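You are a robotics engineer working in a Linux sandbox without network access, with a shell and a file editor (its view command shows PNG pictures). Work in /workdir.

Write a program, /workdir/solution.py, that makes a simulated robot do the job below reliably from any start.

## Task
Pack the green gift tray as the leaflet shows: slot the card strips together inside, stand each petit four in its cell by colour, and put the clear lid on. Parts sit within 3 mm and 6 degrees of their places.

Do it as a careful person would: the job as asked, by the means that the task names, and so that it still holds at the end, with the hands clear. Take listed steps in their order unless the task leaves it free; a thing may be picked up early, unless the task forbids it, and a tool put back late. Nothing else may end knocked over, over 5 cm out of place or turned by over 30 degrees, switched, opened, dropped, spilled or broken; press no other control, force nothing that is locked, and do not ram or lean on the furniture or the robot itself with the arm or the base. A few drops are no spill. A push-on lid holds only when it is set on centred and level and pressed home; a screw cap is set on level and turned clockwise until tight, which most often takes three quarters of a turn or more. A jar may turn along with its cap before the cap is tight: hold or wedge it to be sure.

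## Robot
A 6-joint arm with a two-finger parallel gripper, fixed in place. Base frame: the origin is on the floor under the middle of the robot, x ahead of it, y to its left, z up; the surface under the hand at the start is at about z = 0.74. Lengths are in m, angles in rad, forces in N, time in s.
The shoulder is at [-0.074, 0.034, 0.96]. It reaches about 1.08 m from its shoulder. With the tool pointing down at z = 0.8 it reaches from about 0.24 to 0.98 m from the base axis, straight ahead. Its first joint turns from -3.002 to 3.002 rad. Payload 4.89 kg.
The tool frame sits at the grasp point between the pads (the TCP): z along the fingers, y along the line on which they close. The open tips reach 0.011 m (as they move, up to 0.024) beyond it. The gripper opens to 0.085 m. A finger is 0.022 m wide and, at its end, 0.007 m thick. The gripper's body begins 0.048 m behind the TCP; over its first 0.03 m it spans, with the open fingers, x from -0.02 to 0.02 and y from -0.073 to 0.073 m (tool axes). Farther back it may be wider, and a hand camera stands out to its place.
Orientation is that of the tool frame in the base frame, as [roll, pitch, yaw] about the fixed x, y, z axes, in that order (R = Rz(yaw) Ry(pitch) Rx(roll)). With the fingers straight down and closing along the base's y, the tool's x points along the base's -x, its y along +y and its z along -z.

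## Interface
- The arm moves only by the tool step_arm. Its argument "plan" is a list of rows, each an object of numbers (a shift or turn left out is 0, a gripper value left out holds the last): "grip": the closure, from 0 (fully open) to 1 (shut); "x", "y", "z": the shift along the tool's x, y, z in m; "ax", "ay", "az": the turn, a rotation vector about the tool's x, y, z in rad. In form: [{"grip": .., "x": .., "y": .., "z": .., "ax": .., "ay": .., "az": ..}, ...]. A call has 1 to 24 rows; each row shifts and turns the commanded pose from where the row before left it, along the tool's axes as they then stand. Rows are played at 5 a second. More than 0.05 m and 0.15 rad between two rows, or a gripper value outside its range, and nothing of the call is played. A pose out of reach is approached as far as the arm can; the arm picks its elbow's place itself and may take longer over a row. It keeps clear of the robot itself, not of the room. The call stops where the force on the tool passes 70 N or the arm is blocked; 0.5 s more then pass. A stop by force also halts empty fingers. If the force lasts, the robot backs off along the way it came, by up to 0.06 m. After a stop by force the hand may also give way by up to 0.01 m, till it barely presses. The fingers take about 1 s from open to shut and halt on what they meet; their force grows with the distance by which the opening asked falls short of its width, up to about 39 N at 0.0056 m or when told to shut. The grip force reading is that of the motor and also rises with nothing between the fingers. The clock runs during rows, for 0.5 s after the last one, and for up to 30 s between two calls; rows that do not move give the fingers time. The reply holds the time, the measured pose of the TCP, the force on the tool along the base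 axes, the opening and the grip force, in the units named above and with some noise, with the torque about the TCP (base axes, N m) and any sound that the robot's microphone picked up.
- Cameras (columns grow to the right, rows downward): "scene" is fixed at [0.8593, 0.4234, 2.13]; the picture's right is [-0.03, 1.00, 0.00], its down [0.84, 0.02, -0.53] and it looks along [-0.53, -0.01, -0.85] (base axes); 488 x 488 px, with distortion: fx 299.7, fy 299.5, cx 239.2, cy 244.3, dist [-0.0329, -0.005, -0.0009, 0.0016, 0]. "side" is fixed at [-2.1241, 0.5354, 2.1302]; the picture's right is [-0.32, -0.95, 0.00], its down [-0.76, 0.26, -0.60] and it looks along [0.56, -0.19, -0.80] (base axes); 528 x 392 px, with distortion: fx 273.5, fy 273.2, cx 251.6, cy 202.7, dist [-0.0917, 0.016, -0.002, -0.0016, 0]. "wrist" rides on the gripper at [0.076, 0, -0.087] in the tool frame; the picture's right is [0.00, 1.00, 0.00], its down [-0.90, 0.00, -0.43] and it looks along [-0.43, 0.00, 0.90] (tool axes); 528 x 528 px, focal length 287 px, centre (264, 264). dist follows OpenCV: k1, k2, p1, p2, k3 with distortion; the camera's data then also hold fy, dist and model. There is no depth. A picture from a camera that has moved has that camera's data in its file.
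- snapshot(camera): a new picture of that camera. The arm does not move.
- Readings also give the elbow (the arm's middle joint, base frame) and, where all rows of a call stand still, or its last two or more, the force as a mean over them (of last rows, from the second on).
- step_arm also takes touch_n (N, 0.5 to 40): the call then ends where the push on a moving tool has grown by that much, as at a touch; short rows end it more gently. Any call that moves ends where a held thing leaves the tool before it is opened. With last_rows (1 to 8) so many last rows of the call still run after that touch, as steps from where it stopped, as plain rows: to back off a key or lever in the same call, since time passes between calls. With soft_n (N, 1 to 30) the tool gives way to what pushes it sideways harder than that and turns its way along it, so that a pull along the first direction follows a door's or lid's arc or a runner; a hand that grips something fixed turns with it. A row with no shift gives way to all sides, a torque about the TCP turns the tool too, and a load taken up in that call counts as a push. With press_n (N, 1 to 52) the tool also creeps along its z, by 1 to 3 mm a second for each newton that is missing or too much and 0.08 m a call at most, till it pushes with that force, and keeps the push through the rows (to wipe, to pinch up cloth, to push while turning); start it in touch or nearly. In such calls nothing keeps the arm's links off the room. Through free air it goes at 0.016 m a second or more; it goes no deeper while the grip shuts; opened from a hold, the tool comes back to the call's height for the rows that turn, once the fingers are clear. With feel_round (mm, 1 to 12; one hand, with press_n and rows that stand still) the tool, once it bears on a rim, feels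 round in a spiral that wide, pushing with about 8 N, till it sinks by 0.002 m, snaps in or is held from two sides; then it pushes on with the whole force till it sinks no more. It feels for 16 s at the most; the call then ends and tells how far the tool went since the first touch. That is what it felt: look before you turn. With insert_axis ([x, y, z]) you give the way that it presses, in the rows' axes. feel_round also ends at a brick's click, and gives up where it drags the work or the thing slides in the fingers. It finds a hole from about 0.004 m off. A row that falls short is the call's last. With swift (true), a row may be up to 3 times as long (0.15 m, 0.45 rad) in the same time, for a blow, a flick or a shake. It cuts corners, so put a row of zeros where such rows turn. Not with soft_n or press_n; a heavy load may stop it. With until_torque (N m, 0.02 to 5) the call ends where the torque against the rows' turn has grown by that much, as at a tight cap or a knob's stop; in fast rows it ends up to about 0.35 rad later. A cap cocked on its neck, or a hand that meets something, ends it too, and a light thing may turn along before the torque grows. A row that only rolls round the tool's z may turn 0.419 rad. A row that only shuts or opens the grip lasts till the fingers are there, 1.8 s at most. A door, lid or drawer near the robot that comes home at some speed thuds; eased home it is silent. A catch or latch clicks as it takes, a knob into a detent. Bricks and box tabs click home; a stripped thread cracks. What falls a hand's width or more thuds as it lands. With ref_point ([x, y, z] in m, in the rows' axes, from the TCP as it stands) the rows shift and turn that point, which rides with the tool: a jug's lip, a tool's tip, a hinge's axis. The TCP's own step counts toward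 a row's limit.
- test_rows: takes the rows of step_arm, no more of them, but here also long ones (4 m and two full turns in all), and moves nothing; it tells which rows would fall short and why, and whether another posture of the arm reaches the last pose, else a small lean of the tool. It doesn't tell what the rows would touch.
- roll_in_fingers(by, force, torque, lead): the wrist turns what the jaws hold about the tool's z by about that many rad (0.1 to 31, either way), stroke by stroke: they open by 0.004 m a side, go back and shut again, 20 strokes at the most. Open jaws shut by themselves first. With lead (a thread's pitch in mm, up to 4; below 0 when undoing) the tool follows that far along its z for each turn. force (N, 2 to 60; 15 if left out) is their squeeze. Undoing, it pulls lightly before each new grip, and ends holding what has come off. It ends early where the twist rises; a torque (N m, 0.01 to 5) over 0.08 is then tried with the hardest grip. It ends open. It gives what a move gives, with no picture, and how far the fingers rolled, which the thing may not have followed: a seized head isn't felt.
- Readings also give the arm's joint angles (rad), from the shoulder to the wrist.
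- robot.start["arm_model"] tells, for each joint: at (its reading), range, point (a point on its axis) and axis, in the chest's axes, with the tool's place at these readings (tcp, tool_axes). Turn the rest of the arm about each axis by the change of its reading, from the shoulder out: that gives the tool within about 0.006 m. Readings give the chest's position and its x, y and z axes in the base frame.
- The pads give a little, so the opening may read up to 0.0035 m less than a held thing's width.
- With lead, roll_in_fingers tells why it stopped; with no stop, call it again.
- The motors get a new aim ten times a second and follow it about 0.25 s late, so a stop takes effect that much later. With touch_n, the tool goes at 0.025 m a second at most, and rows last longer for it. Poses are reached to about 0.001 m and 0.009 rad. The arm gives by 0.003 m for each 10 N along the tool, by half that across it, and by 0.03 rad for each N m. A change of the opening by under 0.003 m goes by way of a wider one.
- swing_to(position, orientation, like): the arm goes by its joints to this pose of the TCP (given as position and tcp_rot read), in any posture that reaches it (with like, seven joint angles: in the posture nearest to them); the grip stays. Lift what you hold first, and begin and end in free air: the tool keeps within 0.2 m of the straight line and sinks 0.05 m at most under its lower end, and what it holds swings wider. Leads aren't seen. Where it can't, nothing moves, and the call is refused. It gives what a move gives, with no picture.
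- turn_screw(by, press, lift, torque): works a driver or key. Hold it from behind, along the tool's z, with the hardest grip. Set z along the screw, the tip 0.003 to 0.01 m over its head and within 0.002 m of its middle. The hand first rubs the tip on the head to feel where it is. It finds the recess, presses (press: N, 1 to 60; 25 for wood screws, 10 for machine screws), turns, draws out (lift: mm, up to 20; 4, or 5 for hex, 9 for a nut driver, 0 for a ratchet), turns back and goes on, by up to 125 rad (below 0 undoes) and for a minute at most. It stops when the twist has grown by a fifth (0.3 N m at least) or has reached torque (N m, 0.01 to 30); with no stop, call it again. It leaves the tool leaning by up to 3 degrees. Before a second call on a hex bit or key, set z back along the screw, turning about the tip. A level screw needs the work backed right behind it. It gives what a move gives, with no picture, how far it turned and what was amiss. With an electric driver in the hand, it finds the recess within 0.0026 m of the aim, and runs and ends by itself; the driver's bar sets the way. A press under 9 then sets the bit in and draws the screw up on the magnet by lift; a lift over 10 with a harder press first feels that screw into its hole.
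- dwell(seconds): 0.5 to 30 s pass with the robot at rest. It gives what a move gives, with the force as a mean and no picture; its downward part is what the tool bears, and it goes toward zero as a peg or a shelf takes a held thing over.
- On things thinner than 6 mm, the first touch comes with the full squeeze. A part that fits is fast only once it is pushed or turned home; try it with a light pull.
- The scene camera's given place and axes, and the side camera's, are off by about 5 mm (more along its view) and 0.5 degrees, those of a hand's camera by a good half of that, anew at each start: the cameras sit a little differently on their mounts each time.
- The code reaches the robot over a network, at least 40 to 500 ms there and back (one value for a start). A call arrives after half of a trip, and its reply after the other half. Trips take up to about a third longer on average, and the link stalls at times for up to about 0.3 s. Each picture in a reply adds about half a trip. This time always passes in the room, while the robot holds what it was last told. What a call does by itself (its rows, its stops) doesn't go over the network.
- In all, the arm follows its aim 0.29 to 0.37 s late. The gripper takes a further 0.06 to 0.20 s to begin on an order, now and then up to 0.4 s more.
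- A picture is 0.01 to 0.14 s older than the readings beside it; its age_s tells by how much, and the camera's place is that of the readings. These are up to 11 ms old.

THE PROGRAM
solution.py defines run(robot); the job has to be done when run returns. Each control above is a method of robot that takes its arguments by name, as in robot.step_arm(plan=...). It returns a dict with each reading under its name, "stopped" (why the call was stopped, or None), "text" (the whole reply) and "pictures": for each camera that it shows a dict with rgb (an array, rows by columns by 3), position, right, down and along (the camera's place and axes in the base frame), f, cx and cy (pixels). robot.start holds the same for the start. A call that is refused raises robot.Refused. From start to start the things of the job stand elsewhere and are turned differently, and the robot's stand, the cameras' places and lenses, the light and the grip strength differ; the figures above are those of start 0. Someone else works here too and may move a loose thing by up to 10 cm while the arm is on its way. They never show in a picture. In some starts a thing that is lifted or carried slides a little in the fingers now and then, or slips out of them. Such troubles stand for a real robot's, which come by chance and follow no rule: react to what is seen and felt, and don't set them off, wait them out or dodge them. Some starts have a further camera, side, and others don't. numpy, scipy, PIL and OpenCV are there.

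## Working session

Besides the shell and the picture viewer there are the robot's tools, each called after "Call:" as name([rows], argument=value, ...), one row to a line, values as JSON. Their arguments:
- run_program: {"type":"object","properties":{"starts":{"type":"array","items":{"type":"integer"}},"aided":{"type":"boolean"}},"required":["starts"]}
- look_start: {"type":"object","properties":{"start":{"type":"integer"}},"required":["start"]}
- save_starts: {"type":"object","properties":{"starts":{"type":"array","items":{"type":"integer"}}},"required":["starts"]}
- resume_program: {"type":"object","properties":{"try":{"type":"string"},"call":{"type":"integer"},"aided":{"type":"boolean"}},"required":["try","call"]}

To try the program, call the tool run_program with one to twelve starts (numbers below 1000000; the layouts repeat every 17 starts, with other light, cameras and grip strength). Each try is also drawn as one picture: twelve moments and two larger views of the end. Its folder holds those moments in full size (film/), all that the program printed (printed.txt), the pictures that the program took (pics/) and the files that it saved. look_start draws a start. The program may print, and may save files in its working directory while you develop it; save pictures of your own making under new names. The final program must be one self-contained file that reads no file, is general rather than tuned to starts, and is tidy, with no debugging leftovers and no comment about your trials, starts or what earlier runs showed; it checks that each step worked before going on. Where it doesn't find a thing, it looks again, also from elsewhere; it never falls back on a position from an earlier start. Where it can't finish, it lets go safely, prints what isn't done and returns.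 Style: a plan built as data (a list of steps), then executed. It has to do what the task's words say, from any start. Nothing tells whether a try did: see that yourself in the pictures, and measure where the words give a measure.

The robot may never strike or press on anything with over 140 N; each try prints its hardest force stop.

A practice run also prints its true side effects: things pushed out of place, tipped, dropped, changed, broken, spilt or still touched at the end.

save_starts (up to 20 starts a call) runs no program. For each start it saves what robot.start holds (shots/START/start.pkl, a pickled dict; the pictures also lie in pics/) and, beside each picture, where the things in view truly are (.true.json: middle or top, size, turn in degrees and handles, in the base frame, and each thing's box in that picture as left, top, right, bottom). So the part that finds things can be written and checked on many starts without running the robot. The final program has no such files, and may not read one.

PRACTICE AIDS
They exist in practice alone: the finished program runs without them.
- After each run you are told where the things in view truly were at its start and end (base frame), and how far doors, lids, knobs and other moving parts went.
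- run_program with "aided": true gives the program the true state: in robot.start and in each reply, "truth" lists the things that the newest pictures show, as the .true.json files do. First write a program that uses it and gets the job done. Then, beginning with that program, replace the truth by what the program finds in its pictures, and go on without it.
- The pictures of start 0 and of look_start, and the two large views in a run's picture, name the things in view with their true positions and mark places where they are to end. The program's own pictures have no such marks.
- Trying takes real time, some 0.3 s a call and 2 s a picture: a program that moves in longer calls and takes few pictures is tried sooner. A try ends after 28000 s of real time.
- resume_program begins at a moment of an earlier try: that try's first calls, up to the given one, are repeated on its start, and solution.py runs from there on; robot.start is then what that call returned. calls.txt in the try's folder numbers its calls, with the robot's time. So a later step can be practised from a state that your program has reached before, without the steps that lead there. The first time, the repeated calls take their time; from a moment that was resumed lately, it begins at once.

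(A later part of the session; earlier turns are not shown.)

```bash
cd /workdir && sed -n 420,900p src/d_job.py
```

```text
                if strip is None:
                    return False
        raise Trouble("the fallen strip does not stand up")

    def lean_strip_on_rack(self):
        """Lean the strip, held across its height, on the rack's side with one end free."""
        kind = self.held[0]
        along = STRIP_LENGTH[kind] / 2 - RACK_HALF[0] - (0.033 if kind == "short" else 0.045)
        strip = within(self.rack, along, -RACK_HALF[1] - 0.0035, 0.015, 0, 0, 0.75)
        self.set_down(self.holding_at(strip))
        self.arm.move(raised(self.arm.aim, 0.0015))
        self.let_go(0.005)
        return strip

    def drag_strip(self, kind, flat, blocks):
        """Pull a lying strip, under the shut fingers, to where they fit beside it; gives that place or None."""
        arm = self.arm
        for x, shift in product((0, -0.03, 0.03), DRAGS):
            goal = within(flat, *shift)
            start, end = (grip_at(to_base(place, (x, 0, 0.003)), axes_of(flat)[:, 1], UP, 0, 0) for place in (flat, goal))
            if min(room(start, blocks), room(end, blocks)) > 0.001 and best_grip(edge_grips(kind, goal), blocks):
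                arm.grip(0)
                arm.travel(raised(start.pose, 0.02))
                arm.feel([raised(start.pose, -0.006)], 2)
                arm.move(raised(arm.aim, -0.0007))
                arm.move(arm.aim + np.r_[(goal - flat)[:3], 0, 0, 0], 0.003)
                arm.move(raised(arm.aim, 0.02))
                return goal
        return None

    # ------------------------------------------------------------ the petits fours

    def is_filled(self, cell):
        found = self.cells.get(cell)
        return bool(found) and found[0] == CELLS[cell] and np.hypot(*found[1]) < 0.002

    def fill_cell(self, cell):
        colour, middle = CELLS[cell], within(self.tray, *cell, FLOOR + CAKE_HEIGHT)
        if cell not in self.cells:
            self.take_cake(colour, self.choose_cake(colour))
            self.lower_cake(cell)
        elif self.cells[cell] and self.cells[cell][0] == colour:
            self.take_cake(colour, within(middle, *self.cells[cell][1]))
            self.lower_cake(cell)
        else:
            del self.cells[cell]
            self.right_cake(CAKE_COLOURS, middle)
        self.inspect()

    def spare_cakes(self, colour):
        """The upright petits fours of a colour that are not in a cell of that colour, those in the tray first."""
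        cakes = [cake for other, cake in self.standing_cakes() if other == colour != CELLS.get(self.cell_of(cake))]
        return sorted(cakes, key=lambda cake: (self.cell_of(cake) is None, self.arm.polar(cake)[0]))

    def choose_cake(self, colour):
        if not self.spare_cakes(colour):
            self.survey()
        if not self.spare_cakes(colour):
            self.right_cake([colour], self.tray)
        return self.spare_cakes(colour)[0]

    def take_cake(self, colour, cake):
        arm, cell = self.arm, self.cell_of(cake)
        arm.grip(0.046)
        bearing = arm.polar(cake)[1]
        views = [self.look_from(place_at(cake, 0.9, bearing, ahead=0.02))]
        if cell is None:
            self.note_cakes(views[0], cake, 0.16)
            cake = min((c for other, c in self.loose if other == colour), key=lambda c: apart(c, cake), default=None)
            if cake is None or apart(cake, views[0].pose) > 0.12:
                raise Trouble("the petit four is not where it was")
        views.append(self.look_from(place_at(cake, 0.83, bearing, ahead=-0.01)))
        seen = fit_ring(views, colour, place_at(cake, cake[2]), 0.005)
        log('ring', colour, None if seen is None else mm(seen[:3]), fit_ring.last)  #DBG
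        if seen is None:
            self.loose = [other for other in self.loose if other[1] is not cake]
            self.lost = colour, cake
            raise Trouble("the petit four is not clearly seen")
        if cell is not None:
            seen[2] = TABLE + FLOOR + CAKE_HEIGHT
        grip = self.cake_grip(raised(seen, -CAKE_HEIGHT / 2))
        self.take(colour, place_at(seen, seen[2], grip.pose[3]), grip)
        self.loose = [other for other in self.loose if apart(other[1], seen) > 0.02]
        self.cells.pop(cell, None)

    def cake_grip(self, middle):
        arm = self.arm
        if self.cell_of(middle) and middle[2] < TABLE + FLOOR + CAKE_WIDTH / 2 + 0.003:
            return cell_grip(self.tray, middle)
        grips = [grip._replace(pose=arm.leaning_out(grip.pose, tip_reach(grip.width)))
                 for grip in cake_grips(middle[:3], axes_of(middle)[:, 2], arm.polar(middle)[1])]
        grip = best_grip(grips, self.blocks(but=middle))
        if grip is None:
            raise Trouble("there is no room to grip the petit four")
        return grip

    def lower_cake(self, cell):
        """Bring the held petit four down into a cell as far as the fingers can go, and let it go."""
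        arm, colour = self.arm, self.held[0]

        def goal(x=cell[0]):
            return self.holding_at(within(self.tray, x, cell[1], FLOOR + CAKE_HEIGHT, QUARTER))

        view = self.look_at_tray(lambda: raised(goal(np.clip(cell[0], -0.07, 0.07)), 0.08), 0.03)
        self.check_hold()
        expected = self.held_place(view.pose)
        found = [cake for other, cake in find_cakes(view, expected, (0.028, 0.028)) if other == colour]
        seen = fit_ring([view], colour, found[0] if found else expected, 0.003, 0.15)
        log('in hand', len(found), None if seen is None else mm(relative(expected, seen)), fit_ring.last)  #DBG
        if seen is not None:
            if abs(relative(expected, seen)[4]) < 0.1:
                seen = fit_ring([view], colour, within(expected, *to_local(expected, seen[:3])), 0.002)
            log('  level', None if seen is None else mm(relative(expected, seen)), fit_ring.last)  #DBG
            if seen is not None:
                self.held = colour, relative(seen, view.pose)
        pose = goal()
        tips = to_base(pose, hand_points(CAKE_WIDTH))[:, 2].min()
        pose = raised(pose, max(TABLE + GRID_TOP + 0.001 - tips, 0))
        arm.move(raised(goal(), STRIP_HEIGHT + 0.006), 0.02, [raised(goal(), 0.06)])
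        left = arm.feel([pose], 2, 0.003)
        log('lower', mm(left), 'drop', mm(pose[2] - goal()[2]))  #DBG
        if left > 0.005:
            raise Trouble("the petit four met something on the way down")
        self.let_go(0.008)

    def retrieve_cake(self, colour, near):
        """Find a petit four that has gone astray, and have it stand upright."""
        self.inspect()
        self.note_cakes(self.look_down(near, 0.98), near, 0.25, forget=0.1)
        if sum(other == colour for other, _ in self.standing_cakes()) < list(CELLS.values()).count(colour):
            self.right_cake([colour], near)
            self.inspect()

    def right_cake(self, colours, near):
        """Take a fallen petit four to the empty rack and turn it there till it stands upright."""
        self.look_at_rack()
        for round_ in range(6):
            colour, middle = self.find_fallen(colours, near, is_there=round_ > 0)
            axis, colours = axes_of(middle)[:, 2], [colour]
            ahead = self.rack[3] + QUARTER
            on_bench = self.on_rack(middle) and abs(to_local(self.rack, middle[:3])[1]) < 0.05
            if on_bench and axis[2] > 0.9:
                self.loose.append((colour, place_at(middle, TABLE + RACK_HEIGHT + CAKE_HEIGHT)))
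                return
            if on_bench and (axis[2] < -0.9 or np.cos(heading(axis) - ahead) > 0.8):
                near = self.turn_cake(colour, middle, ahead if axis[2] < -0.9 else heading(axis))
            else:
                self.take(colour, within(middle, 0, 0, CAKE_HEIGHT / 2), self.cake_grip(middle))
                near = self.bench_cake()
        raise Trouble("the petit four does not stand up")

    def bench_cake(self):
        """Put the held petit four on the empty rack, its top toward the tray's side if it lies."""
        arm, colour = self.arm, self.held[0]
        spots = [within(self.rack, *spot, RACK_HEIGHT + CAKE_HEIGHT / 2) for spot in BENCH_SPOTS]
        spot = max(spots, key=lambda s: min([0.06] + [apart(s, cake) for _, cake in self.loose]))
        axis = axes_of(self.held_place(arm.aim))[:, 2]
        yaw = self.rack[3] + (0 if abs(axis[2]) > 0.95 else nearest_turn(QUARTER + arm.aim[3] - heading(axis), 0, 2 * np.pi))
        pose = place_at((0, 0), 0, yaw, arm.aim[4])
        pose[:3] = spot[:3] - within(self.held_place(pose), 0, 0, -CAKE_HEIGHT / 2)[:3]
        self.set_down(pose)
        self.let_go()
        if axis[2] > 0.95:
            self.loose.append((colour, raised(spot, CAKE_HEIGHT / 2)))
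        return spot

    def turn_cake(self, colour, middle, yaw):
        """Grip a petit four with the hand leaning one way and set it down leaning the other."""
        middle = place_at(middle, TABLE + RACK_HEIGHT + CAKE_WIDTH / 2)
        start, end = (within(place_at(middle, middle[2], yaw, pitch), 0, 0, tip_reach(CAKE_WIDTH) - 0.005)
                      for pitch in (0.96, -0.44))
        self.take(colour, within(start, 0, 0, -0.004), Grip(start, 0.046, CAKE_WIDTH))
        self.arm.move(raised(end, 0.02), 0.01)
        self.set_down(end)
        self.let_go()
        return middle

    # ------------------------------------------------------------ the lid

    def is_closed(self):
        return self.closed

    def take_lid(self, near, tilt_spread=FIXED):
        arm = self.arm
        arm.grip(0.04)
        rough = find_lid([self.look_down(near, 1.0)], near, 0.3)
        if rough is None:
            self.survey()
            rough = self.lid
        views = [self.look_from(place_at(rough, height, rough[3], ahead=ahead)) for height, ahead in ((0.96, 0.06), (0.88, -0.01))]
        askew = tilt_spread > FIXED
        lid = fit_lid(views, rough, 0.02 if askew else FIXED, 0.2, tilt_spread)
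        log('lid', mm(rough), mm(lid))  #DBG
        if lid is None:
            raise Trouble("the lid is not clearly seen")
        if not askew:
            self.lid = lid
        self.take("lid", lid, Grip(within(lid, 0, 0, tip_reach(KNOT_WIDTH) + 0.0026), 0.038, KNOT_WIDTH))
        arm.rise(0.88)

    def seat(self):
        return place_at(self.tray, TABLE + FLOOR + LID_HEIGHT, self.tray[3])

    def close_lid(self):
        self.take_lid(self.lid)
        if self.lower_lid() > 0.005:
            raise Trouble("the lid does not go on")
        self.arm.feel([raised(self.arm.aim, -0.008)], 18, 0.001)
        self.let_go(0.016)
        self.lost = "lid", self.seat()
        views = [self.look_from(place_at(self.tray, height, self.tray[3], ahead=ahead))
                 for height, ahead in ((0.88, -0.02), (0.96, 0.06))]
        lid, tray = fit_lid(views, self.seat(), 0.005, 0.2, 0.05), fit_tray(views[0], self.tray)
        self.tray = self.tray if tray is None else tray
        log('lid end', None if lid is None else mm(relative(self.seat(), lid)))  #DBG
        if lid is None or (np.abs(relative(self.seat(), lid)) > [0.003, 0.003, 0.002, 0.03, 1, 0.04]).any():
            raise Trouble("the lid does not sit right")
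        self.lost, self.closed = None, True

    def lower_lid(self):
        """Lower the held lid onto the tray, one long rim first; tells how far short of its seat it stopped."""
        view = self.look_at_tray(lambda: within(self.holding_at(self.seat()), -0.03, 0, 0.075), 0.03)
        self.check_hold()
        seen = fit_lid([view], self.held_place(view.pose), 0.002, FIXED)
        log('lid in hand', None if seen is None else mm(relative(self.held_place(view.pose), seen)))  #DBG
        if seen is None:
            return np.inf
        self.held = "lid", relative(seen, view.pose)
        side = LID_HALF[1]
        rims = [within(self.seat(), 0, side + ahead, height - LID_HEIGHT, 0, 0, -dip / (2 * side))
                for ahead, height, dip in LID_PATH]
        poses = [self.holding_at(within(rim, 0, -side, LID_HEIGHT)) for rim in rims]
        self.arm.move(poses[0], 0.02)
        short_of = self.arm.feel(poses[1:], 6) + LID_PATH[-1][1]
        log('lid short_of', mm(short_of))  #DBG
        return short_of

    def put_lid_back(self):
        self.arm.rise(0.88)
        self.arm.travel(raised(self.holding_at(self.lid), 0.075), 0.03)
        self.set_down(self.holding_at(self.lid))
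        self.let_go(0.016)
        self.inspect()

    def retrieve_lid(self, near):
        self.lost = "lid", near
        self.take_lid(near, tilt_spread=0.2)
        self.lost = None
        self.put_lid_back()


# ---------------------------------------------------------------- the plan

Step = namedtuple("Step", "what is_done do arguments")
MOST_TRIES = 10


def make_plan():
    """The steps in the leaflet's order."""
    plan = [Step("find the parts and check the camera", Job.is_calibrated, Job.calibrate, ())]
    plan += [Step(f"slot in the {kind} strip at {1000 * x:.0f} mm", Job.is_slotted, Job.slot_strip, (kind, x))
             for kind, x in STRIPS]
    plan += [Step(f"stand a {colour} petit four at ({1000 * cell[0]:.0f}, {1000 * cell[1]:.0f}) mm",
                  Job.is_filled, Job.fill_cell, (cell,))
             for colour in CAKE_COLOURS for cell in CELLS if CELLS[cell] == colour]
    return plan + [Step("put the lid on", Job.is_closed, Job.close_lid, ())]


def run(robot):
    """Keep doing the plan's first open step, tidying up after any trouble, till none is open."""
    robot = Recorder(robot)  #DBG
    job, plan = Job(robot), make_plan()  #FINAL
    job, plan = new_job(robot), make_plan()  #DBG
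    globals().get('PRELUDE', id)(job)  #DBG
    tries = dict.fromkeys(plan, 0)
    troubled = False
    while True:
        open_steps = [step for step in plan if not step.is_done(job, *step.arguments)]
        if not open_steps or tries[open_steps[0]] >= MOST_TRIES:
            break
        if globals().get('STOP', lambda j: 0)(job): break  #DBG
        step = open_steps[0]
        keep(job)  #DBG
        try:
            if troubled:
                log('==== tidy')  #DBG
                job.tidy()
                troubled = False
            else:
                log('====', step.what)  #DBG
                tries[step] += 1
                step.do(job, *step.arguments)
        except (Trouble, robot.Refused) as trouble:
            log('TROUBLE', trouble)  #DBG
            tries[step] += troubled
            troubled = True
        except Exception:  #DBG
            import traceback; log('CRASH', traceback.format_exc()); print(traceback.format_exc()); break  #DBG
    if open_steps:
        job.arm.grip(job.arm.opening + 0.01)
        if "STOP" not in globals() or not STOP(job):  #DBG
         print("Not done:", "; ".join(step.what for step in open_steps)[:100])  #DBG
        print("Not done:", "; ".join(step.what for step in open_steps))  #FINAL
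    job.arm.rise(1.0, 0.04)
    print('tries', {s.what[:40]: n for s, n in tries.items() if n > 1})  #DBG
```

```bash
cd /workdir && cat src/b_find.py src/b_fallen.py
```

```text
# ---------------------------------------------------------------- the card strips

def rack_shapes(x, y):
    inside = box(x, y, *RACK_HALF)
    return [share(inside) - share(box(x, y, *np.add(RACK_HALF, 0.025)) & ~inside)]


def find_rack(views, centre, half):
    """The rough place of the wooden rack, or None."""
    plane, step = place_at(centre, TABLE + RACK_HEIGHT), 0.004
    wood = mosaic(views, lambda v: v.mask("wood"), plane, (half, half), step)
    score, rack = best_match([wood], rack_shapes, 0.21, plane, step, np.radians(np.arange(0, 180, 2)))
    return place_at(rack, TABLE, nearest_turn(rack[3], heading(rack))) if score > 0.45 else None


def match_rack(view, rack, reach):
    spots = [np.linspace(-0.9, 0.9, 30) * half for half in RACK_HALF[::-1]]
    outline = wall_outline(to_local(rack, view.at), RACK_HALF, np.array([[0, 0], [0, RACK_HEIGHT]]), spots, (1,))
    return Edges(view, 100 * (view.tint[1] - view.tint[0]), rack, *outline, reach)


def fit_rack(view, rack):
    """The rack's exact place from one view and a rough place, or None."""
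    rack, _, agreed = fit_outline([view], match_rack, rack, [0.02, 0.02, FIXED, 0.2, FIXED, FIXED], (8, 5, 3))
    log('fit_rack', round(agreed, 2))  #DBG
    return place_at(rack, TABLE, rack[3]) if agreed > 0.5 else None


def find_table(views, rack):
    """The table's working area: from the near edge, where the warm floor ends, to beyond the rack."""
    def warmth(view):
        r, b, _ = view.tint
        return np.where(np.hypot(r, b) < 0.42, np.clip(r - b, -0.1, 0.2), -0.05).astype(np.float32)

    def edge(frame):
        fall = -gaussian_filter1d(mosaic(views, warmth, frame, (0.13, 0.3), step).mean(0), 2, order=1)
        return fall.max(), within(frame, (fall.argmax() - len(fall) // 2) * step)

    step, corner = 0.003, within(rack, -RACK_HALF[0])
    frames = [within(within(corner, 0, 0, 0, turn), -0.05, 0.35) for turn in np.radians(np.arange(-25, 26))]
    _, near_edge = max(map(edge, frames), key=lambda pair: pair[0])
    return Block(within(near_edge, 0.252, -0.04), (0.25, 0.56), 0)


def card_lines(view, place, half, step):
    """From above: how much a thin line along x is brighter than both its sides."""
    blue, seen = view.from_above(np.log(view.rgb[..., 2] + 10), place, half, step)
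    blue = cv2.GaussianBlur(blue, (0, 0), 0.0005 / step)
    aside = round(0.0035 / step)
    sides = np.maximum(np.roll(blue, aside, 0), np.roll(blue, -aside, 0))
    return (blue - sides) * seen


def find_strips(view, rack):
    """The kinds and rough places of the strips that stand in the rack's grooves."""
    plane, step = raised(rack, RACKED_HEIGHT), 0.001
    lines = card_lines(view, plane, RACK_HALF + (0.025, 0.01), step)
    bright = (cv2.blur(lines, (7, 1)) > 0.28).astype(np.uint8)
    bright = cv2.morphologyEx(bright, cv2.MORPH_CLOSE, np.ones((1, 21), np.uint8))
    count, labels = cv2.connectedComponents(cv2.dilate(bright, np.ones((2, 1), np.uint8)))
    strips = []
    for label in range(1, count):
        y, x = (np.array(np.nonzero(labels == label)).T - np.array(lines.shape) // 2).T * step
        middle = (x.min() + x.max()) / 2
        for kind, length in STRIP_LENGTH.items():
            in_groove = any(box(middle - gx, y.mean() - gy, 0.008, 0.004) for gx, gy in GROOVES[kind])
            if in_groove and abs(np.ptp(x) - length) < 0.15 * length:
                slope, side = np.polyfit(x, y, 1)
                strips.append((kind, within(plane, middle, side + slope * middle, 0, np.arctan(slope))))
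    return strips


def peak(values):
    """The index of the highest value, to a fraction of a step."""
    k = int(np.clip(np.argmax(values), 1, len(values) - 2))
    before, top, after = values[k - 1:k + 2]
    return k + np.clip(0.5 * (before - after) / min(before - 2 * top + after, -1e-9), -1, 1)


def fit_line(view, strip, half, leeway):
    """A standing strip's place, shifted sideways and turned onto its bright upper edge, or None."""
    step = 0.0005
    for aside in (leeway, 0.007):
        lines = card_lines(view, strip, (half - 0.005, aside), step)
        x = (np.arange(lines.shape[1]) - lines.shape[1] // 2) * step
        spots = np.array([(x[part].mean(), (peak(lines[:, part].mean(1)) - len(lines) // 2) * step)
                          for part in np.array_split(np.arange(len(x)), 10)
                          if lines[:, part].mean(1).max() > 0.1])
        if len(spots) < 5:
            return None
        side, slope = solve(lambda q: (q[0] + q[1] * spots[:, 0] - spots[:, 1]) / 5e-4,
                            np.array([np.median(spots[:, 1]), 0]), 1, 0.0, [1, 1])
        strip = within(strip, 0, side, 0, np.arctan(slope))
    return strip


def fit_end(view, strip, kind):
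    """A standing strip's place, shifted along its x till its near end is where that is seen, or None."""
    step = 0.00025
    blue, _ = view.from_above(view.rgb[..., 2], within(strip, -STRIP_LENGTH[kind] / 2), (0.011, 0.004), step)
    middle = len(blue) // 2
    line = blue[middle - 2:middle + 3].mean(0) - blue[[0, 1, 2, -3, -2, -1]].mean(0)
    rise = gaussian_filter1d(line, 0.0007 / step, order=1)
    log('fit_end', round(float(rise.max()), 1), mm((peak(rise) - len(rise) // 2) * step))  #DBG
    return within(strip, (peak(rise) - len(rise) // 2) * step) if rise.max() > 2 else None


# ---------------------------------------------------------------- the petits fours

def summits(score, least, step):
    """Local maxima at least 25 mm apart, as (x, y) from the map's middle, the highest first."""
    score, found = score.copy(), []
    while score.max() > least:
        cell = np.unravel_index(score.argmax(), score.shape)
        found.append((np.array(cell) - np.array(score.shape) // 2)[::-1] * step)
        cv2.circle(score, (int(cell[1]), int(cell[0])), round(0.025 / step), -1.0, -1)
    return found


def find_cakes(view, plane, half):
    """Upright petits fours with their tops near a plane, by the ring and dot: colours and rough places."""
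    step = 0.001
    radius = np.hypot(*np.mgrid[-13:14, -13:14]) * step
    disc = share((radius < 0.0132).astype(np.float32))
    pattern = ((radius < 0.0044) | (np.abs(radius - RING_RADIUS) < 0.001)).astype(np.float32)
    pattern = cv2.GaussianBlur(pattern, (0, 0), 1.0)
    pattern = pattern - (pattern * disc).sum()
    pattern *= disc / np.sqrt((pattern ** 2 * disc).sum())

    def mean(image):
        return cv2.filter2D(view.from_above(image, plane, half, step)[0], -1, disc)

    level, seen = view.from_above(np.log(view.rgb[..., 1] + 10), plane, half, step)
    level -= level.mean()
    spread = cv2.filter2D(level ** 2, -1, disc) - cv2.filter2D(level, -1, disc) ** 2
    match = cv2.filter2D(level, -1, pattern) / np.sqrt(np.maximum(spread, 0) + 0.05 ** 2)
    match *= cv2.filter2D(seen.astype(np.float32), -1, disc, borderType=cv2.BORDER_CONSTANT) > 0.97
    pink, green = mean(view.mask("pink")), mean(view.mask("green"))
    scores = {"pink": -match * (pink > 0.6), "green": -match * (green > 0.35), "brown": 0.8 * match * (green < 0.2)}
    return [(colour, within(plane, *spot))
            for colour, score in scores.items() for spot in summits(score, 0.4, step)]


def fit_ring(views, colour, cake, height_spread, tilt_spread=FIXED):
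    """A petit four's exact place from close views of its ring, or None."""
    angle = np.linspace(0, 2 * np.pi, 36, endpoint=False)
    out = np.stack([np.cos(angle), np.sin(angle), 0 * angle], 1)
    tangents = np.cross(UP, out)
    outline = (np.r_[out * (RING_RADIUS - 0.001), out * (RING_RADIUS + 0.001)],
               np.r_[tangents, tangents], np.r_[out, -out])

    def match(view, place, reach):
        return Edges(view, view.rgb[..., 1] * (1 if colour == "brown" else -1), place, *outline, reach)

    cake, points, agreed = fit_outline(views, match, cake, [0.01, 0.01, height_spread, FIXED, tilt_spread, FIXED],
                                       (3, 3, 2))
    fit_ring.last = agreed  #DBG
    return cake if agreed > 0.5 and len(points) > 30 * len(views) else None


def read_cells(view, tray):
    """The cells that are not empty: the colour and offset of what stands there, or None for anything else."""
    tops, cells = raised(tray, FLOOR + CAKE_HEIGHT), {}
    found = find_cakes(view, tops, TRAY_HALF + 0.015)
    for cell in CELLS:
        gold, _ = view.from_above(view.mask("gold"), within(tops, *cell, -CAKE_HEIGHT / 2), (0.006, 0.006), 0.001)
        if gold.mean() < 0.6:
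            cells[cell] = None
        for colour, rough in found:
            cake = fit_ring([view], colour, rough, FIXED) if apart(rough, within(tops, *cell)) < 0.012 else None
            if cake is not None:
                cells[cell] = colour, to_local(tray, cake[:3])[:2] - cell
    return cells


# ---------------------------------------------------------------- the lid

def ribbon_shapes(x, y):
    cross = box(x, y, *RIBBON_HALF) | box(x, y, *BOW_HALF)
    return [share(cross) - 2 * share(box(x, y, 0.07, 0.075) & ~cross)]


def find_lid(views, centre, half):
    """The rough place of the clear lid from the cross of its red ribbon and bow, or None."""
    plane, step = place_at(centre, TABLE + LID_HEIGHT + 0.004), 0.003
    red = mosaic(views, lambda v: v.mask("red"), plane, (half, half), step)
    score, lid = best_match([red], ribbon_shapes, 0.105, plane, step, np.radians(np.arange(0, 180, 3)))
    return place_at(lid, TABLE + LID_HEIGHT, nearest_turn(lid[3], heading(lid) - QUARTER)) if score > 0.3 else None


def match_lid(view, lid, reach):
    outline = [([side * RIBBON_HALF[0], y, 0], [0, 1, 0], [-side, 0, 0])
               for side in (-1, 1) for y in np.r_[-49:-28:2, 29:50:2] / 1000]
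    outline += [([x, side * RIBBON_HALF[1], 0], [1, 0, 0], [0, -side, 0])
                for side in (-1, 1) for x in np.linspace(-0.006, 0.006, 9)]
    return Edges(view, view.rgb[..., 0] - view.rgb[..., 1], lid, *np.moveaxis(outline, 1, 0), reach)


def fit_lid(views, lid, height_spread, turn_spread, tilt_spread=FIXED):
    """The lid's exact place from the edges of the ribbon across its top, or None."""
    spread = [0.02, 0.02, height_spread, turn_spread, FIXED, tilt_spread]
    lid, points, agreed = fit_outline(views, match_lid, lid, spread, (8, 5, 3, 2))
    log('fit_lid', round(agreed, 2), len(points))  #DBG
    return lid if agreed > 0.6 and len(points) > 20 * len(views) else None


# ---------------------------------------------------------------- things that have fallen
# A fallen thing's place is its middle, with z toward what should be its top. Its "body" is a set
# of points on it, with their normals and the layer of evidence that each is scored on.


def strip_body(kind):
    """Both faces of a strip (layer 0), its upper and lower edge (1), and a margin round the faces (2)."""
    half, high = STRIP_LENGTH[kind] / 2, STRIP_HEIGHT / 2
    along = np.linspace(-1, 1, 96 if kind == "short" else 144) * (half - 0.0005)
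    face = [(x, (k % 6 / 2.5 - 1) * (high - 0.001), 0) for k, x in enumerate(along)]
    face += [(x, side * (high + 0.0015), 2) for x in along[3::6] for side in (-1, 1)]
    face += [(side * (half + 0.0015), z, 2) for z in np.linspace(-high, high, 8) for side in (-1, 1)]
    parts = [((x, side * STRIP_THICKNESS / 2, z), (0, side, 0), layer) for x, z, layer in face for side in (-1, 1)]
    parts += [((x, 0, side * high), side * UP, 1) for x in along[1::3] for side in (-1, 1)]
    return tuple(np.array(column) for column in zip(*parts))


def cake_body():
    """A petit four's icing (layer 0), paper cup (1), piping (2) and the icing between the piping (3)."""
    def circle(radius, z, count, normal, layer):
        out = [np.array([np.cos(a), np.sin(a), 0]) for a in np.linspace(0, 2 * np.pi, count, endpoint=False)]
        return [(radius * o + (z - CAKE_HEIGHT / 2) * UP, o if normal is None else normal, layer) for o in out]

    parts = [circle(0.0155, z / 1000, 28, None, 0) for z in (13.5, 17.2, 21, 24.7, 28.5)]
    parts += [circle(0.0157, z / 1000, 28, None, 1) for z in (1, 4.5, 7.5, 10.5)]
    parts += [circle(radius / 1000, 0, count, -UP, 1) for radius, count in ((4, 8), (9, 18), (13.5, 28))]
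    parts += [circle(radius / 1000, 0.0303, count, UP, 3) for radius, count in ((6.5, 14), (13, 24))]
    parts += [circle(0.002, 0.0325, 6, UP, 2), circle(RING_RADIUS, CAKE_HEIGHT, 20, UP, 2)]
    return tuple(np.array(column) for column in zip(*sum(parts, [])))


def evidence(view, kind, known):
    """For each layer of a thing's body, how each pixel speaks for or against it; 0 on known things."""
    free = view.on_table.copy()
    for block in known:
        ring = [np.sign(way) * block.half + way * (block.radius + 0.001) for way in
                (np.array([np.cos(a), np.sin(a)]) for a in np.linspace(0.3, 0.3 + 2 * np.pi, 13))]
        corners = [(*xy, z) for xy in ring for z in (0, -STRIP_HEIGHT - 0.004 * (kind in CAKE_COLOURS))]
        cv2.fillConvexPoly(free, cv2.convexHull(view.project(to_base(block.place, corners)).astype(np.int32)), 0)
    card, wall = view.mask("card"), view.mask("wall")
    if kind in STRIP_LENGTH:
        level = cv2.GaussianBlur(np.log(view.rgb + 10), (0, 0), 0.7)
        ridge = cv2.morphologyEx(level, cv2.MORPH_TOPHAT, cv2.getStructuringElement(cv2.MORPH_ELLIPSE, (9, 9)))
        shaded = np.maximum(wall, view.against_table[2] < 0.6)
        layers = [2 * card - 1 + shaded, card * (0.7 + np.tanh(ridge.max(2) / 0.3)) - 0.5, -2 * card]
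    else:
        icing, cup = view.mask(kind), view.mask("brown")
        piping = {"brown": card, "pink": view.mask("red"), "green": cup}[kind]
        against = (1 - np.maximum.reduce([card, wall, icing, cup, piping]))
        between = np.minimum(icing, 1 - piping)
        layers = [icing - against, cup - against, 2 * piping - against, between - 26 / 19 * piping - against]
    return np.stack([cv2.GaussianBlur(layer, (0, 0), 0.8) * free for layer in layers])


def agreement(views, evidences, body, places):
    """For each place: the evidence on a body there, averaged over the body as the views see it."""
    points, normals, layer = body
    axes = axes_of(places).transpose(0, 2, 1)
    points, normals = places[:, None, :3] + points @ axes, normals @ axes
    total = 0
    for view, layers in zip(views, evidences):
        rays = view.at - points
        facing = np.maximum((rays * normals).sum(-1) / np.linalg.norm(rays, axis=-1), 0)
        column, row = np.moveaxis(np.clip(view.project(points) + 0.5, 0, len(view.rgb) - 1).astype(int), 2, 0)
        total = total + (facing * layers[layer, row, column]).mean(1)
    return total / len(views)


def evolve(score, places, spread, chance):
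    """The best place, and its score, found by scattering round ever fewer of the best ones so far."""
    for round_ in range(45):
        scores = np.concatenate([score(part) for part in np.array_split(places, len(places) // 300 + 1)])
        best = places[np.argsort(-scores)[:max(60 - 3 * round_, 4)]]
        brood = np.repeat(best, 360 // len(best), 0)
        change = chance.normal(0, spread, brood.shape) * (chance.random(brood.shape) < 0.4)
        change *= 0.03 ** chance.random((len(brood), 1))
        axes = Rotation.from_euler("ZYX", brood[:, 3:])
        turned = axes * Rotation.from_rotvec(change[:, 3:])
        places = np.r_[best, np.c_[brood[:, :3] + axes.apply(change[:, :3]), turned.as_euler("ZYX")]]
    return best[0], scores.max()


def fit_fallen(views, kind, known, centre, reach):
    """The likeliest place of a thing that is none of the known ones, and how well it agrees."""
    evidences = [evidence(view, kind, known) for view in views]
    plane, step, is_strip = place_at(centre, TABLE + 0.02), 0.002, kind in STRIP_LENGTH
    signs = np.max([mosaic([view], lambda _: layers[:2].max(0), plane, (reach, reach), step)
                    for view, layers in zip(views, evidences)], 0)
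    spots = np.argwhere(cv2.blur(signs, (1, 1) if is_strip else (7, 7)) > 0.35)[:, ::-1] - len(signs) // 2
    if not len(spots):
        return plane, 0.0
    chance, count = np.random.default_rng(0), 12000
    places = np.c_[plane[:2] + step * spots[chance.integers(len(spots), size=count)],
                   TABLE + chance.uniform(0, 0.05, count), Rotation.random(count, chance).as_euler("ZYX")]
    if is_strip:
        length = STRIP_LENGTH[kind]
        places[:, 4] *= 0.03 / length
        body, spread = strip_body(kind), [0.3 * length, 0.01, 0.01, 0.4, 0.02 / length, 0.02 / length]
    else:
        body, spread = cake_body(), np.repeat((0.01, 0.7), 3)
    lowest = TABLE + (0 if is_strip else 0.014)
    place, score = evolve(lambda q: agreement(views, evidences, body, q) - 10 * np.maximum(lowest - q[:, 2], 0),
                          places, spread, chance)
    return (right_way_up(views, kind, place) if is_strip else place), score


def right_way_up(views, kind, strip):
    """The strip's place, turned over if need be so that its slots open on the proper edge."""
    slots = [0.0] if kind == "short" else [x for other, x in STRIPS if other == "short"]
    points = np.array([[(x + shift, 0, z if kind == "long" else -z) for x in slots for z in np.linspace(0.004, 0.012, 5)]
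                       for shift in np.linspace(-0.009, 0.009, 19)])

    def contrast(way):
        """How much the slots stand out from the card beside them; a strip seldom lands standing on its head."""
        levels = [sample(np.log(view.rgb[..., 2] + 10), view.project(to_base(way, points))).mean(1) for view in views]
        marks = np.mean([np.abs(level[4:-4] - (level[:-8] + level[8:]) / 2) for level in levels], 0)
        log('slots', round(marks.max(), 3), axes_of(way)[2, 2].round(2))  #DBG
        return marks.max() + 0.03 * axes_of(way)[2, 2]

    return max(strip, within(strip, 0, 0, 0, 0, 0, np.pi), key=contrast)
```

```bash
cd /workdir && cat src/z_dev.py dev/x_cfg.py dev/x_chaos.py dev/x_one.py ed.py rs.py sl.sh pv.py; ls runs | tail -20
```

```text
def mm(v):
    return None if v is None else np.round(np.asarray(v, float) * 1000, 1).tolist()


def log(*a):
    with open('log.txt', 'a') as f:
        print(*a, file=f)


class Recorder:
    def __init__(s, robot):
        s.r, s.start, s.n, s.Refused = robot, robot.start, 0, robot.Refused
        import pickle
        pickle.dump({k: v for k, v in robot.start.items() if k != 'pictures'}, open('start.pkl', 'wb'))

    def __getattr__(s, name):
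        def call(**k):
            s.n += 1
            r = getattr(s.r, name)(**k)
            if name == 'snapshot':
                log('  #%d pic' % s.n)
                if 'truth' in r:
                    import pickle
                    with open('truth.pkl', 'ab') as f:
                        pickle.dump((s.n, r['truth']), f)
            elif 'position' in r:
                extra = r['text'].split('\n')
                extra = [l for l in extra if not any(l.startswith(x) for x in ('clock', 'position', 'tcp_rot', 'force', 'torque', 'gripper_width', 'grasp_force', 'joint angles', 'elbow', 'chest', 'joints allow'))]
                o = {a: b for a, b in k.items() if a != 'plan'}
                log('  #%d t%.1f n%d' % (s.n, r['clock'], len(k.get('plan', []))), o or '', mm(r['position']), r['tcp_rot'], 'F', r['force'], 'T', r['torque'], 'w', r['gripper_width'], r['grasp_force'], ' '.join(extra)[:200])
            return r
        return call


def keep(job):
    import pickle
    def plain(v):
        return tuple(v) if isinstance(v, Block) else v
    with open('states.pkl', 'ab') as f:
        pickle.dump((job.arm.robot.n, {k: plain(v) for k, v in vars(job).items() if k != 'arm'}, {k: v for k, v in vars(job.arm).items() if k not in ('robot', 'reading')}), f)


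def new_job(robot):
    if 'RESUME' not in globals():
        return Job(robot)
    import pickle, base64
    n, j, a = pickle.loads(base64.b64decode(RESUME))
    job, arm = Job.__new__(Job), Arm.__new__(Arm)
    vars(job).update(j); vars(arm).update(a); job.arm, arm.robot, robot.n = arm, robot, n
    job.table = job.table and Block(*job.table)
    arm.reading = robot.step_arm(plan=[{"z": 0.0}])
    log('mount', mm(arm.mount), mm(job.tray), 0); log('offset', mm(arm.offset))
    return job
CHAOS = {'long': 1, 'short': 1}
MOST_TRIES = 4
def STOP(job): return len(job.slotted) >= 6 and all(job.is_slotted(*s) for s in STRIPS)
SEED = 1


CHAOS = globals().get('CHAOS', {'long': 1, 'short': 1, 'brown': 1, 'pink': 1, 'green': 1, 'lid': 1})
SEED = globals().get('SEED', 0)


def PRELUDE(job):
    rec = job.arm.robot
    rng = np.random.default_rng(SEED + int(abs(rec.start['pictures']['wrist']['rgb'].sum()) % 1000))
    plain = Recorder.__getattr__(rec, 'step_arm')
    S = {'left': None, 'done': set()}
    def step_arm(plan, **o):
        key = (len(job.slotted), sum(job.is_filled(c) for c in CELLS))
        moving = any(abs(r.get(k, 0)) > 1e-5 for r in plan for k in 'xyz')
        if not job.held: S['left'] = None
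        elif key not in S['done']:
            S['done'].add(key)
            if rng.random() < CHAOS.get(job.held[0], 0): S['left'] = int(rng.integers(7, 31))
        if S['left'] is not None and moving:
            if S['left'] < len(plan):
                k, S['left'] = S['left'], None
                rows = [dict(r) for r in plan[:k + 3]]
                rows[k]['grip'] = float(1 - (job.arm.opening + 0.012) / FULL_OPENING)
                log('CHAOS drop', job.held[0], 'row', k, 'of', len(plan))
                r = plain(plan=rows, **o)
                if r['position'][2] < 0.83:
                    plain(plan=[{'z': -0.02}, {'z': -0.02}])
                r = plain(plan=[{'grip': 1.0}, {'z': 0.0}, {'z': 0.0}])
                r['stopped'] = 'stopped: the held thing left the tool'
                return r
            S['left'] -= len(plan)
        return plain(plan=plan, **o)
    rec.step_arm = step_arm
MOST_TRIES = 3
_N = []
def STOP(job):
    _N.append(len(job.slotted) + sum(job.is_filled(c) for c in CELLS))
    return _N[-1] > _N[0]
def sub(path, old, new):
    path = path if '/' in path else {'a': 'src/a_core.py', 'bf': 'src/b_fallen.py', 'b': 'src/b_find.py', 'c': 'src/c_arm.py', 'd': 'src/d_job.py', 'z': 'src/z_dev.py'}[path]
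    s = open(path).read(); assert s.count(old) == 1, (path, old, s.count(old)); open(path, 'w').write(s.replace(old, new))
def between(path, a, b, new):
    path = {'a': 'src/a_core.py', 'bf': 'src/b_fallen.py', 'b': 'src/b_find.py', 'c': 'src/c_arm.py', 'd': 'src/d_job.py', 'z': 'src/z_dev.py'}[path]
    s = open(path).read(); i = s.index(a); j = s.index(b, i) if b else len(s); open(path, 'w').write(s[:i] + new + s[j:])
#!/usr/bin/env python3
# rs.py RUN CALL -> dev/resume.py holding the state kept at that call
import sys,pickle,base64
f=open(f'runs/{sys.argv[1]}/states.pkl','rb'); S={}
while True:
    try: s=pickle.load(f); S.setdefault(s[0],s)
    except EOFError: break
if len(sys.argv)<3: print(list(S))
else: open('dev/resume.py','w').write('RESUME = %r\n'%base64.b64encode(pickle.dumps(S[int(sys.argv[2])])))
#!/bin/bash
# short log
grep -v '^  #\|^  feel\|^fit_\|^slots\|^tray\|^inspect\|^  line\|^mount\|^offset\|^survey\|^  level\|^ring\|^in hand' runs/$1/log.txt | cut -c1-${3:-125} | tail -${2:-40}
#!/usr/bin/env python3
# pv.py cols size run:call run:call-call ...   (pictures by call number) -> v/a.png
import sys,glob,re,cv2,numpy as np
def pics(run):
    F=sorted(glob.glob(f'runs/{run}/pics/*_wrist.png'),key=lambda f:int(f.split('/')[-1].split('_')[0]))[1:]
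    N=[int(n) for n in re.findall(r'#(\d+) pic',open(f'runs/{run}/log.txt').read())]
    return dict(zip(N,F[len(F)-len(N):] if len(F)>=len(N) else F))
if __name__=='__main__':
  cols,size=int(sys.argv[1]),int(sys.argv[2]); ims=[]; run=None
  for a in sys.argv[3:]:
    if ':' in a: run,a=a.split(':')
    lo,hi=(list(map(int,a.split('-')))*2)[:2]
    for n,f in pics(run).items():
        if lo<=n<=hi:
            im=cv2.resize(cv2.imread(f),(size,size),interpolation=cv2.INTER_AREA if size<528 else cv2.INTER_CUBIC); cv2.putText(im,f'{run.split("start")[1]}:{n}',(4,16),0,0.55,(0,255,255),2); ims.append(im)
  while len(ims)%cols: ims.append(np.zeros_like(ims[0]))
  cv2.imwrite('v/a.png',np.vstack([np.hstack(ims[i:i+cols]) for i in range(0,len(ims),cols)]))
024_start10
024_start11
024_start5
024_start6
024_start7
024_start8
025_start10
025_start11
025_start5
025_start6
025_start7
025_start8
026_start7
027_start8
028_start10
028_start11
028_start12
028_start13
028_start7
028_start8
```

```bash
cd /workdir && ./pv.py 3 528 028_start13:123 135 147 028_start8:322-326 028_start12:79-83 && ./sl.sh 028_start13 70 150
```

```text
==== find the parts and check the camera
==== slot in the long strip at 0 mm
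rack [645.5, 256.1, 887.0] lsssss
take long [667.7, 180.1, 780.5, 887.7, 0.0, 0.0] 0.014 left 0.0
CHAOS drop long row 12 of 20
TROUBLE stopped: the held thing left the tool
==== tidy
==== slot in the long strip at 0 mm
rack [645.4, 256.3, 885.8] sssss
fit 3 long [593.8, 394.6, 767.7] [1.0, 0.0, 77.0] up [0.01, -0.98, 0.22] 0.17632685876438361
fit 3 long [597.2, 394.5, 769.2] [1.0, -0.0, 77.0] up [0.01, -0.98, 0.22] 0.17851398553666245
take long [597.3, 378.2, 786.8, 10.9, -5.5, 747.9] 0.014 left 3.3
TROUBLE the fingers met something on the way down
==== tidy
==== slot in the long strip at 0 mm
rack [645.7, 256.3, 886.3] sssss
fit 3 long [599.1, 396.0, 764.6] [2.0, 4.0, 82.0] up [0.04, -0.99, 0.13] 0.18330264700210538
fit 3 long [597.7, 395.8, 764.1] [2.0, 3.0, 91.0] up [0.03, -1.0, -0.02] 0.18742721581554866
take long [574.2, 395.2, 788.9, -3113.7, -171.4, 0.0] 0.036 left 0.0
set_down 0.6
fit 3 long [689.5, 150.5, 740.7] [51.0, -0.0, -89.0] up [-0.78, 0.63, 0.01] 0.20129723710873773
take long [611.6, 54.3, 764.3, 890.5, -119.6, -0.0] 0.036 left 2.8
set_down -2.5
fit 3 long [680.9, 155.6, 749.9] [-129.0, 0.0, 54.0] up [-0.63, 0.51, 0.59] 0.15057534874919346
take long [601.6, 71.2, 772.4, 886.8, -0.5, -345.7] 0.014 left 0.0
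set_down -2.5
short_of 17.9
set_down 0.0
short_of 17.2
set_down 18.0
short_of 16.7
TROUBLE the strip does not go in
==== tidy
set_down -2.7
==== slot in the long strip at 0 mm
rack [645.4, 256.2, 886.2] sssss
fit 3 long [743.3, 168.7, 742.0] [51.0, 1.0, -92.0] up [-0.77, 0.63, -0.04] 0.20625279317076237
fit 3 long [742.8, 167.8, 741.8] [-129.0, -0.0, 93.0] up [-0.77, 0.63, -0.05] 0.20436636272820408
take long [748.0, 174.2, 765.4, 883.4, -119.4, 0.0] 0.036 left 1.7
TROUBLE stopped in row 4: the held thing left the tool; the commanded pose is now the measured one
```

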